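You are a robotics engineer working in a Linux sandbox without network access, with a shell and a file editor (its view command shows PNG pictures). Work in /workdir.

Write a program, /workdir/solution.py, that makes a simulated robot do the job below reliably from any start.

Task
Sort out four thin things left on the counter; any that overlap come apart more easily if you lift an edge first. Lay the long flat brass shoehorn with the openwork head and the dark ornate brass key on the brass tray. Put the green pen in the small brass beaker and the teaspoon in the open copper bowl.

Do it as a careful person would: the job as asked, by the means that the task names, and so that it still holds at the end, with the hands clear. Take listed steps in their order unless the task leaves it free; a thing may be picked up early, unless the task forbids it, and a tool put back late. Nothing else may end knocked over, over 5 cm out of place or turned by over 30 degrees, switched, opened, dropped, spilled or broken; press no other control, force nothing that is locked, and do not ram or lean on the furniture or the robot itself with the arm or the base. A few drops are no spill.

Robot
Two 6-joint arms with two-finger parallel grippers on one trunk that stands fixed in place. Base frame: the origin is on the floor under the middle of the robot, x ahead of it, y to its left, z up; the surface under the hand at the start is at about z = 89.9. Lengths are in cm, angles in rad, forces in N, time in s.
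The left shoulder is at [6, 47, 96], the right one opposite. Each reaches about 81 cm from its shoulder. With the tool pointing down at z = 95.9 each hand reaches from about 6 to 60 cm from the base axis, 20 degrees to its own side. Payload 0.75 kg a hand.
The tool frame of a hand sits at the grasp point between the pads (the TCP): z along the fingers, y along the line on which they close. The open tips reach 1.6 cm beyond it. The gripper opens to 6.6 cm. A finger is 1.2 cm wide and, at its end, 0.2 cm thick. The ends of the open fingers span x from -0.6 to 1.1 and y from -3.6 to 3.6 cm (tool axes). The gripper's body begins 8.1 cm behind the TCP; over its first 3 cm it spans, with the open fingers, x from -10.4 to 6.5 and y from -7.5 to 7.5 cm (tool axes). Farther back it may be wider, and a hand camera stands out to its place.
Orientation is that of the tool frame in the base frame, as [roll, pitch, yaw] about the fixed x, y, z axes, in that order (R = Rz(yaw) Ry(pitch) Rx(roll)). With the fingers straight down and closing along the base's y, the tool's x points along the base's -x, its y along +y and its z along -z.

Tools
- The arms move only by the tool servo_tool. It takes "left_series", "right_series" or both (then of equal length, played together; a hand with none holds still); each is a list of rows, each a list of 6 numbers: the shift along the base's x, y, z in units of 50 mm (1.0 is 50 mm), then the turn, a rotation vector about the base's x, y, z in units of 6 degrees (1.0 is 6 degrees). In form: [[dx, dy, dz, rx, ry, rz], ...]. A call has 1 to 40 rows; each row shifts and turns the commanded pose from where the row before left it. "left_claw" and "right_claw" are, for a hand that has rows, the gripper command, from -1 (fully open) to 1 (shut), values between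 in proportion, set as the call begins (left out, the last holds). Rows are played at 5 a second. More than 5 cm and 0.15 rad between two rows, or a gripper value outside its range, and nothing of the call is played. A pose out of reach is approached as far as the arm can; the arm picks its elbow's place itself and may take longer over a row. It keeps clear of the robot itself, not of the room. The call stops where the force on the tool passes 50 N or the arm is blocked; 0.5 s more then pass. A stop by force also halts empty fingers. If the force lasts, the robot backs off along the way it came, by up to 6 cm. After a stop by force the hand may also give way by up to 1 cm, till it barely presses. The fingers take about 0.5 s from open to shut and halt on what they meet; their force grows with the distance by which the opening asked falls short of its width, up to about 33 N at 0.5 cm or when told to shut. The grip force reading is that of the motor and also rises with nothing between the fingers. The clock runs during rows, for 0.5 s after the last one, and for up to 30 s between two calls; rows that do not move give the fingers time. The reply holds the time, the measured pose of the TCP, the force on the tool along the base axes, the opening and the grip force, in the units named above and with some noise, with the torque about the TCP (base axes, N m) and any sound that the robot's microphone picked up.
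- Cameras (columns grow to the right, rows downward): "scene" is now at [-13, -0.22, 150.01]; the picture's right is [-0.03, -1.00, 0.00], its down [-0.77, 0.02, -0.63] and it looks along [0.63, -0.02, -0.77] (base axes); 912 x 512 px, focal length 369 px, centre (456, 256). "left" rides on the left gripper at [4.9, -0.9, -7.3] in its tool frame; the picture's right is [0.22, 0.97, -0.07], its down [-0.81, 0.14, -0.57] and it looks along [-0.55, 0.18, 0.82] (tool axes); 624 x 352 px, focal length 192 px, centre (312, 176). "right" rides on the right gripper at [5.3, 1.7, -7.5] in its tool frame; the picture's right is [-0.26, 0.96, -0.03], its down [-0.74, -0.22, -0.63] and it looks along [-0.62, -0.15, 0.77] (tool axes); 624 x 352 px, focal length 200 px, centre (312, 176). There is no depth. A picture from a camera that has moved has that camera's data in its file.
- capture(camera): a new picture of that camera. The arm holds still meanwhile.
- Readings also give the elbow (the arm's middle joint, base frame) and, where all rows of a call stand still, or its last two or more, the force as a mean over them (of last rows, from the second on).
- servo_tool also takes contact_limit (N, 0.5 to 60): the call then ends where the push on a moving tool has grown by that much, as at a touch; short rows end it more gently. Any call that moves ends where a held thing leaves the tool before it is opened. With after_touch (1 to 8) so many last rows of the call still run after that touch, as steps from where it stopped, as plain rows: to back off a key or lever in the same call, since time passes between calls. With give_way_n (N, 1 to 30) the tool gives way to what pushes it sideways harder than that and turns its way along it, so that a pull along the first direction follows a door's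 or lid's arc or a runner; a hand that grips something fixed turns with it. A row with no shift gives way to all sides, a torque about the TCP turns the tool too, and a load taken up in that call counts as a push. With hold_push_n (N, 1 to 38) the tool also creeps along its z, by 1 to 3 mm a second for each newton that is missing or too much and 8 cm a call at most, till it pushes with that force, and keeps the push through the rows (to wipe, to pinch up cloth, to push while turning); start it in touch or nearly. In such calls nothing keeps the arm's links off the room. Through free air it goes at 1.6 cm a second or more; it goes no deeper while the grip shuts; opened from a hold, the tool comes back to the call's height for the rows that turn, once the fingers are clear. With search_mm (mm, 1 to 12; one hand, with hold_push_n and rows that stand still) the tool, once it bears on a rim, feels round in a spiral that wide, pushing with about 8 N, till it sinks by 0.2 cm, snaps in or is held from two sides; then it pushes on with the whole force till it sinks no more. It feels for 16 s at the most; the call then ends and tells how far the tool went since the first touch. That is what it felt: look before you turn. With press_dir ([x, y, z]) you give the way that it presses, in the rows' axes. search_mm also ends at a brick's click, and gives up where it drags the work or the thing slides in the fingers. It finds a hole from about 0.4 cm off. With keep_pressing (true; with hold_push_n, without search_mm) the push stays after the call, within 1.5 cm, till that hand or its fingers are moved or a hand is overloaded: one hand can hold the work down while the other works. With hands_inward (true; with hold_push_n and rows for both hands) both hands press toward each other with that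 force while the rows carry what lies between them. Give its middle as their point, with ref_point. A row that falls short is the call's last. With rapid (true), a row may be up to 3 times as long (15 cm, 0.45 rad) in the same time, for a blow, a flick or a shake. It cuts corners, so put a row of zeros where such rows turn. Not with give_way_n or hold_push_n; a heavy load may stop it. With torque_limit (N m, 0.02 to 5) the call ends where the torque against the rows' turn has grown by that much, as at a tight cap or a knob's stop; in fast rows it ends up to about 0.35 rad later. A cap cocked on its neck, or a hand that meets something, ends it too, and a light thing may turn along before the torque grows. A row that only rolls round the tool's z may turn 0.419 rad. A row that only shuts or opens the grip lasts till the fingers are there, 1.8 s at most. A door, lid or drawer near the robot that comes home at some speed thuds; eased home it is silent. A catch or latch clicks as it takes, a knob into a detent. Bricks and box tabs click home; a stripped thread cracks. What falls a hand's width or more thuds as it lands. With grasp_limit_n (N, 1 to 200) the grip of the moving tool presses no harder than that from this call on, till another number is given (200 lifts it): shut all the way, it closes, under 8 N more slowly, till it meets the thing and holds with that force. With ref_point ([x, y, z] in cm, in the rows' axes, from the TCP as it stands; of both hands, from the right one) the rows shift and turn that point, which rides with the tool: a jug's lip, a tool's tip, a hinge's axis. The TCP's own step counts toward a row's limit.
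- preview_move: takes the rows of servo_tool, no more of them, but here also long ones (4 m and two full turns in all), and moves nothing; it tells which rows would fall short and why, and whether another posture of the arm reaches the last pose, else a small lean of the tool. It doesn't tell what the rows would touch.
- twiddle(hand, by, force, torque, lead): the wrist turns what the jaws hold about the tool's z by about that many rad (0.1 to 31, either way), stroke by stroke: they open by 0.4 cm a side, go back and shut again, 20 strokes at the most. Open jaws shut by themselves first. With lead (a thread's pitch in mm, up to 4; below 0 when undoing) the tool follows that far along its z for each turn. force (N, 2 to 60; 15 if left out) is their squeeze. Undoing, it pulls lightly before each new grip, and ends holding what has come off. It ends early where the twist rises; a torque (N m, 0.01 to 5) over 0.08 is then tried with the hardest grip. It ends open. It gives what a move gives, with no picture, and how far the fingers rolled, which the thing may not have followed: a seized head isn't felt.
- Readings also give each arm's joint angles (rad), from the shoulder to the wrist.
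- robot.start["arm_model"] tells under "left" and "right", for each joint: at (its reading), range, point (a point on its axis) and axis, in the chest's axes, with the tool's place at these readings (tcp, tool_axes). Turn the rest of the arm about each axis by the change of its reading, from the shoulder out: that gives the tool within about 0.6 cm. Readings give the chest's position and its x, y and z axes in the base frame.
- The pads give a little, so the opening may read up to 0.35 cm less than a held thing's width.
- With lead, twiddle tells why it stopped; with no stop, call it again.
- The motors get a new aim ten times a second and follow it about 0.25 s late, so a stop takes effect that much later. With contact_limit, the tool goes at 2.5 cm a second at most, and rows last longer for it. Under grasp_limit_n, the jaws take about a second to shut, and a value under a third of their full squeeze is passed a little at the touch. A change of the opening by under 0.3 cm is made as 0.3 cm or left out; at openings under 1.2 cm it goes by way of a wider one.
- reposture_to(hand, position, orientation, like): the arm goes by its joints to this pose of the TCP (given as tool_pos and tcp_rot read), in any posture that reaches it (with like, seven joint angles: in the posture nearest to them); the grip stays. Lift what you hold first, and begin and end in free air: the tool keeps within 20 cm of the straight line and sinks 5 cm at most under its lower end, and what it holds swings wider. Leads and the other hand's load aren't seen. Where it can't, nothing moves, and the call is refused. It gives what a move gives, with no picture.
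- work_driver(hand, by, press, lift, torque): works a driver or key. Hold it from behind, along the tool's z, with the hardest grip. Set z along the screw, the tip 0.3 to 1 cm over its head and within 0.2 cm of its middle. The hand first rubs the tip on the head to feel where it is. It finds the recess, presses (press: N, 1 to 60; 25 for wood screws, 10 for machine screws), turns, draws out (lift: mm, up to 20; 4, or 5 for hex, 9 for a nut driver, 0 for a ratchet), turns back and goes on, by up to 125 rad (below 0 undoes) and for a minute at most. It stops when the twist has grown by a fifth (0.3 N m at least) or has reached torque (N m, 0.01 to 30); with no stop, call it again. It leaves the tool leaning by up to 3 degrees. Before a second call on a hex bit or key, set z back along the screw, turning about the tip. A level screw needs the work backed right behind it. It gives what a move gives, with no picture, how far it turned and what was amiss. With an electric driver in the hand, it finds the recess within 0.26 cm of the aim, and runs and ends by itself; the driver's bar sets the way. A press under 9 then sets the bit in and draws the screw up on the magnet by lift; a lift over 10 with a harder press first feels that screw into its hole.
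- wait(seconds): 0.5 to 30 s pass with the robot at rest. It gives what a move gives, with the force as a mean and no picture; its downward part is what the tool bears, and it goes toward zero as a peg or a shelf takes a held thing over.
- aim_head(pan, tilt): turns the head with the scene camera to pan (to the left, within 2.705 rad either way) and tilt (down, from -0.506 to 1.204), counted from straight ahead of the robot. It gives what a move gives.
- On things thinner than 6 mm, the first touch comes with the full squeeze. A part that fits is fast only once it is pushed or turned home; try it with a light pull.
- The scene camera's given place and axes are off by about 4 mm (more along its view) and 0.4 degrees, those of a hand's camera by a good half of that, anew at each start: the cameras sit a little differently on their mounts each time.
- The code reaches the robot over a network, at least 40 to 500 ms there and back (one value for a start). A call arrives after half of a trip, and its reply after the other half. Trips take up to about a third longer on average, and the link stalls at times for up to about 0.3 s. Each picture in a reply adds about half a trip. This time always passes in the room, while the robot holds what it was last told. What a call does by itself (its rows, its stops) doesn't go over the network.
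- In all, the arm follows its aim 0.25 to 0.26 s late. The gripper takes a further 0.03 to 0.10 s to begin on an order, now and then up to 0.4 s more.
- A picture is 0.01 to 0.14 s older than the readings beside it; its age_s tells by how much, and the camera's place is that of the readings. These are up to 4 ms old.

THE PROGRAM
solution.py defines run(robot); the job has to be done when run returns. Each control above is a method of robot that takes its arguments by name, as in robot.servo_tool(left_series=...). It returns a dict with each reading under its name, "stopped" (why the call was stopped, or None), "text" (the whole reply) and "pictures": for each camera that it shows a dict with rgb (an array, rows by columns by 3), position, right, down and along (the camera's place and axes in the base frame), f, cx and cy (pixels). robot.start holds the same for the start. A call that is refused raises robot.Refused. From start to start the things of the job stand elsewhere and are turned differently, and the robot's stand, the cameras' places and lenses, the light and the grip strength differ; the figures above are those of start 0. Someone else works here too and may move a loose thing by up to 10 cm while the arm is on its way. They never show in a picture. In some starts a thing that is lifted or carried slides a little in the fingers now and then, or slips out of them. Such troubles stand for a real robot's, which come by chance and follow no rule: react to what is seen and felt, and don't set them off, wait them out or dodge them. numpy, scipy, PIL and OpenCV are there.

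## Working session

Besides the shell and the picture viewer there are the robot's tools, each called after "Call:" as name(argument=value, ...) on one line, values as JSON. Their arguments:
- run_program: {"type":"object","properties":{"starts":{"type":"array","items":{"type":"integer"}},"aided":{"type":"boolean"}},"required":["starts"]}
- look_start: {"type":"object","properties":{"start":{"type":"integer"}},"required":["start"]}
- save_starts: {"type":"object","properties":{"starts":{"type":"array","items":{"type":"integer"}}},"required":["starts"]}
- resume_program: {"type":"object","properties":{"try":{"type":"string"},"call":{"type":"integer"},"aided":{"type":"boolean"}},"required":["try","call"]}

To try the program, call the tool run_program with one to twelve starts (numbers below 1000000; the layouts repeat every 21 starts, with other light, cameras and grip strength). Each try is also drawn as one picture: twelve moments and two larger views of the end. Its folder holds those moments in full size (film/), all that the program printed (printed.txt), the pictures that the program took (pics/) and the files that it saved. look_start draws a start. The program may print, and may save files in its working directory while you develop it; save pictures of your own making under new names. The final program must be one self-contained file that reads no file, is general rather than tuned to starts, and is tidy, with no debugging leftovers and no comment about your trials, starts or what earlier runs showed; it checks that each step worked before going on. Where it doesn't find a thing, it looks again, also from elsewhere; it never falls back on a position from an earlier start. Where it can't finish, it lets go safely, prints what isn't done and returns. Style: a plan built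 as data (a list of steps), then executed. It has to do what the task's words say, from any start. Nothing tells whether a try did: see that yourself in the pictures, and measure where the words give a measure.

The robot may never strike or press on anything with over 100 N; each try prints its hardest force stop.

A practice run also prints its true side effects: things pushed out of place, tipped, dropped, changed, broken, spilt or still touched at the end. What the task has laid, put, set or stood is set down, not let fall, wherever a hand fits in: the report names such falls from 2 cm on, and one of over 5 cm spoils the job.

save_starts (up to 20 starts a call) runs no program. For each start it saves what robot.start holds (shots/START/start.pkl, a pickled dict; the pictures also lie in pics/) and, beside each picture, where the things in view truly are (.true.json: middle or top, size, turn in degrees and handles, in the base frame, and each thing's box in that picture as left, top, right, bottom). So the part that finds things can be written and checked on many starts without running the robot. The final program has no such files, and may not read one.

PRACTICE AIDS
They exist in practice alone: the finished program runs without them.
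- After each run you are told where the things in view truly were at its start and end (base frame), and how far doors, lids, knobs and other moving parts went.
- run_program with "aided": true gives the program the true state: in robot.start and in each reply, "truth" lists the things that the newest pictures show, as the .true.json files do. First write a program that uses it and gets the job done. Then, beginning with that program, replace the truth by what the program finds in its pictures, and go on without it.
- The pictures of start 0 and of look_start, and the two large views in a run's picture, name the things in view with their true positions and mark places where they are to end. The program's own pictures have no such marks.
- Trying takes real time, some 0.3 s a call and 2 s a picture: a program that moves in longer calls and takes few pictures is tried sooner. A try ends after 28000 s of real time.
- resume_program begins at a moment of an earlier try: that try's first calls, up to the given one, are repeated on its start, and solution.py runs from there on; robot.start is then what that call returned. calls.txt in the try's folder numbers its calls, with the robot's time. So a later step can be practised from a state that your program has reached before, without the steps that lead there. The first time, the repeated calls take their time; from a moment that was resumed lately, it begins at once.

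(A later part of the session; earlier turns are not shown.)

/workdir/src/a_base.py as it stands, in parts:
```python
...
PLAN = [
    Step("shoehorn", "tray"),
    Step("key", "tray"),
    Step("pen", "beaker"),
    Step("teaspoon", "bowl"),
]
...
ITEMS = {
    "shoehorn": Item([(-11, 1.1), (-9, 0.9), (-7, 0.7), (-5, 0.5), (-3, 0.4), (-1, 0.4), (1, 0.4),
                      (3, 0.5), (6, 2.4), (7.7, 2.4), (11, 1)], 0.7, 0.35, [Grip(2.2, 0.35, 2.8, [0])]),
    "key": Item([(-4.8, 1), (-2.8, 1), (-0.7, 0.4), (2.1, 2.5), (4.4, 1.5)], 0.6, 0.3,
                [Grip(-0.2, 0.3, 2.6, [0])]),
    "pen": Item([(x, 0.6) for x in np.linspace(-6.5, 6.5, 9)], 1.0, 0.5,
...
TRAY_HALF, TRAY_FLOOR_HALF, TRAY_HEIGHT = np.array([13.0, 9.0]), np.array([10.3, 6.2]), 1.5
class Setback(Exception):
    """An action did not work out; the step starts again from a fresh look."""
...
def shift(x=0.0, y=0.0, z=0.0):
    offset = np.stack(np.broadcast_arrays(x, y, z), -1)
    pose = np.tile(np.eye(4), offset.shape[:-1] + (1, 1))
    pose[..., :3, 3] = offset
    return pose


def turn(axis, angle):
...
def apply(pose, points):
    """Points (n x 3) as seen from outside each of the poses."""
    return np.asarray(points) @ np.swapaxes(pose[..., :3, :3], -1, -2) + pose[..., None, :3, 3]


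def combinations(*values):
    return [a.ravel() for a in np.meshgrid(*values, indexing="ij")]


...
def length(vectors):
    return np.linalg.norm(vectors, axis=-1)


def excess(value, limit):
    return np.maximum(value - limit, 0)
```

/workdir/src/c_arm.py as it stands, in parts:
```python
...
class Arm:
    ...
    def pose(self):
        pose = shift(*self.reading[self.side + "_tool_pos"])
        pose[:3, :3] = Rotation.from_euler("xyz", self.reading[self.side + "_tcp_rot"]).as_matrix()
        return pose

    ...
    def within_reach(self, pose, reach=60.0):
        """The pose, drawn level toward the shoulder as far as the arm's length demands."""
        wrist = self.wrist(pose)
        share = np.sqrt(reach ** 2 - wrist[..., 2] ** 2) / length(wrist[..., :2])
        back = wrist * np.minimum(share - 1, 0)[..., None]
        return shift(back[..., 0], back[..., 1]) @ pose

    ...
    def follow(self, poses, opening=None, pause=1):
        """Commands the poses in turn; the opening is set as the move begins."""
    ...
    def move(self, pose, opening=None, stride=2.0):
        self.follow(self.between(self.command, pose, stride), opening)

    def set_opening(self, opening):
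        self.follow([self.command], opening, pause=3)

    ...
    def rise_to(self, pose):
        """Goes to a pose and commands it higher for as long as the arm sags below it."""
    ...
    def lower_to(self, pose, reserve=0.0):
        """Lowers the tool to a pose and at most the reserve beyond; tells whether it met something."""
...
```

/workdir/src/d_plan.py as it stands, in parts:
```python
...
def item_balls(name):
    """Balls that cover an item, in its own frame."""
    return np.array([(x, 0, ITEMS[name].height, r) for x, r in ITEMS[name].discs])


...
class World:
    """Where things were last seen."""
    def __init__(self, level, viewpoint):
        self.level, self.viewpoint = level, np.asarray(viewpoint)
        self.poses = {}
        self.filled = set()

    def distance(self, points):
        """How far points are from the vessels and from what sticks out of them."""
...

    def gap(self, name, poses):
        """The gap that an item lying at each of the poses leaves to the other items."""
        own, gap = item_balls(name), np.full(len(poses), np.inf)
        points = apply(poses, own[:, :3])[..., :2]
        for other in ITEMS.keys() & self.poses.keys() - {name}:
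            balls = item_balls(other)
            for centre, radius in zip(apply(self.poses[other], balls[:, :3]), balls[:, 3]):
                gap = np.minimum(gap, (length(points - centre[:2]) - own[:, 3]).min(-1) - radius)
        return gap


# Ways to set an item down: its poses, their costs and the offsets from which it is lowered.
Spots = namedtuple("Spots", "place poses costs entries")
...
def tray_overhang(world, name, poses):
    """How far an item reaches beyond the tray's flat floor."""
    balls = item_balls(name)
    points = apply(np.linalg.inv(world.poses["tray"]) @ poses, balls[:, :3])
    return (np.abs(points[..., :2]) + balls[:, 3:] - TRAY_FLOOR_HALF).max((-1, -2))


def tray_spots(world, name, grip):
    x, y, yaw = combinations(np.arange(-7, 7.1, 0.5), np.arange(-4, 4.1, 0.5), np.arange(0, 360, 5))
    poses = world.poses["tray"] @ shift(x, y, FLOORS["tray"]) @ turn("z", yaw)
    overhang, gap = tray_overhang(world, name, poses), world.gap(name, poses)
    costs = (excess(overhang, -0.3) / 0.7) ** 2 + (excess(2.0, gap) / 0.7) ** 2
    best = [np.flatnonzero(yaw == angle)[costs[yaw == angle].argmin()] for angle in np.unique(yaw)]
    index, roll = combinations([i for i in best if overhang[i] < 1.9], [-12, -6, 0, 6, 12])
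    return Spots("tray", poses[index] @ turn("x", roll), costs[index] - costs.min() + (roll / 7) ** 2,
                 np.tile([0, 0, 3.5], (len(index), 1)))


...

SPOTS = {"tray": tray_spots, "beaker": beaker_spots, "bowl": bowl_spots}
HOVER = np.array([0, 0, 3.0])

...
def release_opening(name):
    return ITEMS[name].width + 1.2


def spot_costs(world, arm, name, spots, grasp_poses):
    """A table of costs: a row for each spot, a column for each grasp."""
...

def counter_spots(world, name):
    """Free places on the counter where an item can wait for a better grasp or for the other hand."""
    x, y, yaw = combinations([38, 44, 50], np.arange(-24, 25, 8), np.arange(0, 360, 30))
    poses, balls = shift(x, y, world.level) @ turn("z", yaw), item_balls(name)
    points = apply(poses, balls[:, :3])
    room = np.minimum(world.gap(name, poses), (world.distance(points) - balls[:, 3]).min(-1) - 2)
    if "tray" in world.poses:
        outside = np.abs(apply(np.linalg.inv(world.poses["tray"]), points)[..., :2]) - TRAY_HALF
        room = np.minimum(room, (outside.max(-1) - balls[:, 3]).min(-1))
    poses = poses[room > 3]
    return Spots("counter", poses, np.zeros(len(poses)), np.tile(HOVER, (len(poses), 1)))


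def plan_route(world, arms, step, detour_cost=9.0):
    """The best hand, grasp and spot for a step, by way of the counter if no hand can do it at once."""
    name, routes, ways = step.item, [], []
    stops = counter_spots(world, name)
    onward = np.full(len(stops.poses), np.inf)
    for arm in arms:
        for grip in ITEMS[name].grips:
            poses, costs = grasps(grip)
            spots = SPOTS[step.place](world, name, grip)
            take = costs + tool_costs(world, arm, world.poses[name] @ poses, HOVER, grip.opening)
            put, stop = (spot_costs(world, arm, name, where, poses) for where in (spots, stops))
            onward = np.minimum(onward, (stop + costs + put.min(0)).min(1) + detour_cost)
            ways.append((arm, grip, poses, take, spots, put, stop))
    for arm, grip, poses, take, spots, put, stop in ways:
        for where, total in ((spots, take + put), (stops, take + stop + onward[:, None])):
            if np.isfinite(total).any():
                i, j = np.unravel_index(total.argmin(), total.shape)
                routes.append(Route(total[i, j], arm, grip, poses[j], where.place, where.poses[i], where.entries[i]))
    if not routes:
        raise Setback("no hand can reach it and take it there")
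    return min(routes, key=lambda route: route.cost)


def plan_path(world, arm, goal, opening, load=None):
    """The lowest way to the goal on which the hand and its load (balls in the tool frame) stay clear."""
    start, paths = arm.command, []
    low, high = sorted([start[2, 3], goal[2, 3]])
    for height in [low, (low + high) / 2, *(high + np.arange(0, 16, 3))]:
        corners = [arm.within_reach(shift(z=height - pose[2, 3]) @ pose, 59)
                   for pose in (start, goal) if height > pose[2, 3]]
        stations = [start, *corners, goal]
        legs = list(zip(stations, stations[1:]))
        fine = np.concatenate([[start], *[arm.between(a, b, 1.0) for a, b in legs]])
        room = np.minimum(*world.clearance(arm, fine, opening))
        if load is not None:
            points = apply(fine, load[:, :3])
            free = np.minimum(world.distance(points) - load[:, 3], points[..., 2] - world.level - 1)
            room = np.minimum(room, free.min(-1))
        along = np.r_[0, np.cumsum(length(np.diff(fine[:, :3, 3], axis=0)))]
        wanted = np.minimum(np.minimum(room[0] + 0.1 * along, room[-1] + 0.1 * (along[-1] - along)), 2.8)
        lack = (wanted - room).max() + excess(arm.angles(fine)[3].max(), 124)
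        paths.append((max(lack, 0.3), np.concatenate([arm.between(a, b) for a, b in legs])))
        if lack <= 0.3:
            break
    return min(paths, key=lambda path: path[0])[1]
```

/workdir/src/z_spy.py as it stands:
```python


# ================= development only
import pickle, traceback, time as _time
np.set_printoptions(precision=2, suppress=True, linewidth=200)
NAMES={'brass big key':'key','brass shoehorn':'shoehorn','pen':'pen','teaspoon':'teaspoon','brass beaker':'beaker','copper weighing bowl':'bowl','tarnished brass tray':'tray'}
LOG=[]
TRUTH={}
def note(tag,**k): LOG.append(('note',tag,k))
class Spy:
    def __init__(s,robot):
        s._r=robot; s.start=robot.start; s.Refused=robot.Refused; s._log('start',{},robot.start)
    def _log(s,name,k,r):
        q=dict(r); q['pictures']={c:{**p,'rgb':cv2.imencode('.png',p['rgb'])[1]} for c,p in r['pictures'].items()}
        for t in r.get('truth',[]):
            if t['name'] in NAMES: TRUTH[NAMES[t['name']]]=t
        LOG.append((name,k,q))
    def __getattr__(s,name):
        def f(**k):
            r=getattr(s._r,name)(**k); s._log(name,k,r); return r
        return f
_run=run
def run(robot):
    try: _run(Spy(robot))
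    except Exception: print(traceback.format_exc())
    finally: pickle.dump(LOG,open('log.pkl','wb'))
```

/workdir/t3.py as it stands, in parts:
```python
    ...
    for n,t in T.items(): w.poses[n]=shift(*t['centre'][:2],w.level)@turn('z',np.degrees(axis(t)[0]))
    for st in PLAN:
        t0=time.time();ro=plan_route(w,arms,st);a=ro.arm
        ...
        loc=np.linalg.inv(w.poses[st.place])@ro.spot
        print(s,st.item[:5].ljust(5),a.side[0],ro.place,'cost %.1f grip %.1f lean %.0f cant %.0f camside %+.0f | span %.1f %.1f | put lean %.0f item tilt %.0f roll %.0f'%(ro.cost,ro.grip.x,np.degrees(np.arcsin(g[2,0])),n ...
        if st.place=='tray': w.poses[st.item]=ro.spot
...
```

```bash
cd /workdir && python3 - <<'E'
p='src/d_plan.py';s=open(p).read()
i=s.index('def counter_spots');j=s.index('def plan_route')
s=s[:i]+'''def counter_spots(world, name, grip=None):
    """Free places on the counter where an item can wait for a better grasp or for the other hand."""
    index, yaw = combinations(np.arange(len(world.ground)), np.arange(0, 360, 30))
    poses = shift(*world.ground[index].T, world.level) @ turn("z", yaw)
    balls = item_balls(name)
    room = (world.room(apply(poses, balls[:, :3]), name) - balls[:, 3]).min(-1)
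    return Spots("counter", poses[room > 2], excess(4, room[room > 2]), np.tile(HOVER, ((room > 2).sum(), 1)))


SPOTS = {"tray": tray_spots, "beaker": beaker_spots, "bowl": bowl_spots, "counter": counter_spots}


'''+s[j:]
s=s.replace('''SPOTS = {"tray": tray_spots, "beaker": beaker_spots, "bowl": bowl_spots}
''','')
i=s.index('    def gap(self, name, poses):');j=s.index('# Ways to set an item down')
s=s[:i]+'''    def gap(self, points, ignore=None):
        """How far points are from the items, seen from above."""
        gap = np.full(points.shape[:-1], np.inf)
        for name in ITEMS.keys() & self.poses.keys() - {ignore}:
            balls = item_balls(name)
            for centre, radius in zip(apply(self.poses[name], balls[:, :3]), balls[:, 3]):
                gap = np.minimum(gap, length(points[..., :2] - centre[:2]) - radius)
        return gap

    def room(self, points, ignore=None):
        """How far points on the counter are from everything on it."""
        room = np.minimum(self.gap(points, ignore), self.distance(points) - 2)
        if "tray" in self.poses:
            outside = np.abs(apply(np.linalg.inv(self.poses["tray"]), points)[..., :2]) - TRAY_HALF
            room = np.minimum(room, outside.max(-1))
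        return room

    def mark_ground(self):
        """Notes grid points that lie between the things, and so on the counter."""
        hull = cv2.convexHull(np.float32([pose[:2, 3] for pose in self.poses.values()]))
        grid = zip(*combinations(np.arange(20.0, 58, 4), np.arange(-60.0, 60, 5)))
        self.ground = np.array([point for point in grid if cv2.pointPolygonTest(hull, point, True) > -3])


'''+s[j:]
s=s.replace('''        self.filled = set()
''','''        self.filled = set()
        self.ground = np.zeros((0, 2))
''')
s=s.replace('''    overhang, gap = tray_overhang(world, name, poses), world.gap(name, poses)
''','''    overhang, balls = tray_overhang(world, name, poses), item_balls(name)
    gap = (world.gap(apply(poses, balls[:, :3]), name) - balls[:, 3]).min(-1)
''')
s=s.replace('''def plan_path(''','''def plan_spot(world, route, name, place):
    """The route with the best spot for an item that is in the hand already."""
    spots = SPOTS[place](world, name, route.grip)
    costs = spot_costs(world, route.arm, name, spots, route.grasp[None])[:, 0]
    if not np.isfinite(costs).any():
        raise Setback(f"the {place} can't be reached with this grasp")
    change = (spots.poses @ route.grasp - route.arm.command)[:, :3]
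    i = (costs + 0.4 * length(length(change[..., :3])) + 0.02 * length(change[..., 3])).argmin()
    return route._replace(cost=costs[i], place=place, spot=spots.poses[i], entry=spots.entries[i])


def plan_path(''')
open(p,'w').write(s)
E
cat > src/e_aided.py <<'E'


def tpose(n,level):
    t=TRUTH[n]
    return shift(*t['centre'][:2],level)@turn('z',t['yaw']+{'shoehorn':-90,'key':90}.get(n,0))

def run(robot):
    arms=[Arm(robot,'left'),Arm(robot,'right')]
    world=World(TRUTH['pen']['foot_top_z'][0],robot.start['pictures']['scene']['position'])
    for a in arms:
        if length(a.pose[:3,3]-a.rest[:3,3])>5: a.move(a.rest,stride=3)
    robot.aim_head(pan=0.0,tilt=0.8)
    def cap(c,tag,**k):
        note(tag,**k); robot.capture(camera=c)
    def say(tag,a,n):
        t=TRUTH[n]; c=apply(np.linalg.inv(a.pose),[t['centre']])[0]; v=TRUTH[st.place]
        print(' ',tag,'t',a.reading['time'],'w',a.opening,'sag %.1f'%a.sag,'in tool',c,'yaw',t['yaw'],'tilt',t['tilt'],'z %.1f'%(t['centre'][2]-world.level),np.array(t['foot_top_z'])-world.level,'|',np.array(v['centre'][:2])-world.poses[st.place][:2,3],v['tilt'])
    done=set()
    for st in PLAN:
      n=st.item
      for attempt in range(4):
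        cap('scene','survey',item=n)
        for k in TRUTH:
            if k not in done: world.poses[k]=tpose(k,world.level)
        if not len(world.ground): world.mark_ground()
        a=None
        try:
            ro=plan_route(world,arms,st); a=ro.arm; g=world.poses[n]@ro.grasp
            print(n,a.side,ro.place,'cost %.1f grip %.1f lean %.0f cant %.0f'%(ro.cost,ro.grip.x,np.degrees(np.arcsin(g[2,0])),np.degrees(np.arcsin(g[2,1]))),'expect',apply(np.linalg.inv(ro.grasp),[[0,0,ITEMS[n].height]])[0])
            a.follow(plan_path(world,a,a.within_reach(g@shift(z=-10),59),6.6),6.6)
            cap(a.side,'look',item=n)
            if length(tpose(n,0)[:2,3]-world.poses[n][:2,3])>1: raise Setback('moved at look')
            a.move(shift(z=3)@g,ro.grip.opening)
            cap(a.side,'hover',item=n)
            if length(tpose(n,0)[:2,3]-world.poses[n][:2,3])>1: raise Setback('moved at hover')
            met=a.lower_to(g,0.7); say('touch %d dz %.2f'%(met,a.pose[2,3]-g[2,3]),a,n)
            a.set_opening(0); say('shut',a,n); cap(a.side,'shut',item=n,grasp=ro.grasp)
            a.rise_to(shift(z=3)@g); say('lift',a,n); cap(a.side,'lift',item=n,grasp=ro.grasp)
            if a.opening<0.1: raise Setback('missed')
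            load=item_balls(n); load[:,:3]=apply(np.linalg.inv(ro.grasp),load[:,:3])
            for k in range(3):
                p=ro.spot@ro.grasp; above=shift(*ro.entry)@p
                a.follow(plan_path(world,a,above,1,load)); a.rise_to(above); say('above',a,n)
                cap(a.side,'above',item=n,grasp=ro.grasp); cap('scene','above',item=n,grasp=ro.grasp,side=a.side,place=world.poses[st.place])
                d=tpose(st.place,world.level)[:3,3]-world.poses[st.place][:3,3]
                if length(d)<0.5: break
                print('  place moved',d); world.poses[st.place]=tpose(st.place,world.level); ro=plan_spot(world,ro,n,ro.place)
            if a.opening<0.1: raise Setback('lost')
            met=a.lower_to(p,1.0 if ro.place in('tray','counter') else 0)
            say('down %d dz %.2f'%(met,a.pose[2,3]-p[2,3]),a,n); cap('scene','down',item=n,grasp=ro.grasp,side=a.side,place=world.poses[st.place])
            a.set_opening(release_opening(n)); say('open',a,n)
            if ro.place=='beaker': a.move(shift(z=1)@a.command@shift(z=-2),3.5,stride=1)
            a.rise_to(shift(z=1.5)@p@shift(z=-1-2*(ro.place=='beaker')))
            a.move(a.within_reach(shift(z=2)@a.command@shift(z=-4),59.5),stride=1); say('away',a,n)
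            cap(a.side,'away',item=n)
            ok=ro.place==st.place
        except Setback as e:
            print('  setback',e); ok=False
            if a: say('setback',a,n); a.move(a.within_reach(shift(z=4)@a.command,59))
        if a: a.follow(plan_path(world,a,a.rest,6.6))
        if ok:
            if st.place!='tray': done.add(n); del world.poses[n]; world.filled.add(st.place)
            break
    cap('scene','survey',item='end')
E
sed -i "s/    for st in PLAN:/    w.mark_ground()\n    for st in PLAN:/; s/w.gap(st.item,ro.spot\[None\])\[0\]/0/" t3.py; python3 t3.py | grep teasp | head -8;  cat src/a_base.py src/c_arm.py src/d_plan.py src/e_aided.py src/z_spy.py > solution.py
```

```text
0 teasp r bowl cost 3.3 grip -2.2 lean 14 cant 7 camside -1 | span 56.6 57.3 | put lean 61 item tilt -44 roll 15 [0.96 2.59] -105 clear 2.1 2.0 hid 0.00 d 71 0.5s
1 teasp r bowl cost 11.2 grip 0.3 lean -0 cant -21 camside +1 | span 56.7 58.3 | put lean 70 item tilt -68 roll 0 [ 1.2  -0.69] 150 clear 1.4 1.8 hid 0.25 d 77 0.9s
2 teasp l bowl cost 4.1 grip 0.3 lean 13 cant -21 camside +1 | span 56.3 55.3 | put lean 43 item tilt -44 roll 15 [-2.25  1.6 ] -30 clear 1.3 3.4 hid 0.00 d 62 1.0s
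3 teasp r bowl cost 6.0 grip 0.3 lean -14 cant -14 camside +1 | span 56.2 57.1 | put lean 66 item tilt -52 roll -15 [0.95 2.17] -120 clear 1.6 1.3 hid 0.00 d 74 0.6s
4 teasp l bowl cost 5.4 grip -2.2 lean 34 cant -14 camside +1 | span 56.3 54.9 | put lean 45 item tilt -44 roll 45 [1.35 2.3 ] -105 clear 1.8 4.5 hid 0.00 d 68 1.1s
5 teasp r bowl cost 6.1 grip 0.3 lean -7 cant -21 camside +1 | span 56.9 57.0 | put lean 59 item tilt -52 roll -15 [-1.85  1.48] -45 clear 1.9 1.7 hid 0.00 d 72 0.7s
6 teasp l bowl cost 8.0 grip -2.2 lean 27 cant -14 camside +1 | span 57.2 56.2 | put lean 59 item tilt -52 roll 60 [-1.74 -1.29] 60 clear 1.9 2.3 hid 0.00 d 68 1.0s
7 teasp l bowl cost 4.1 grip -2.2 lean 14 cant -7 camside +1 | span 57.1 54.7 | put lean 54 item tilt -44 roll -60 [-2.33  1.1 ] -45 clear 1.4 2.9 hid 0.00 d 69 0.8s
```

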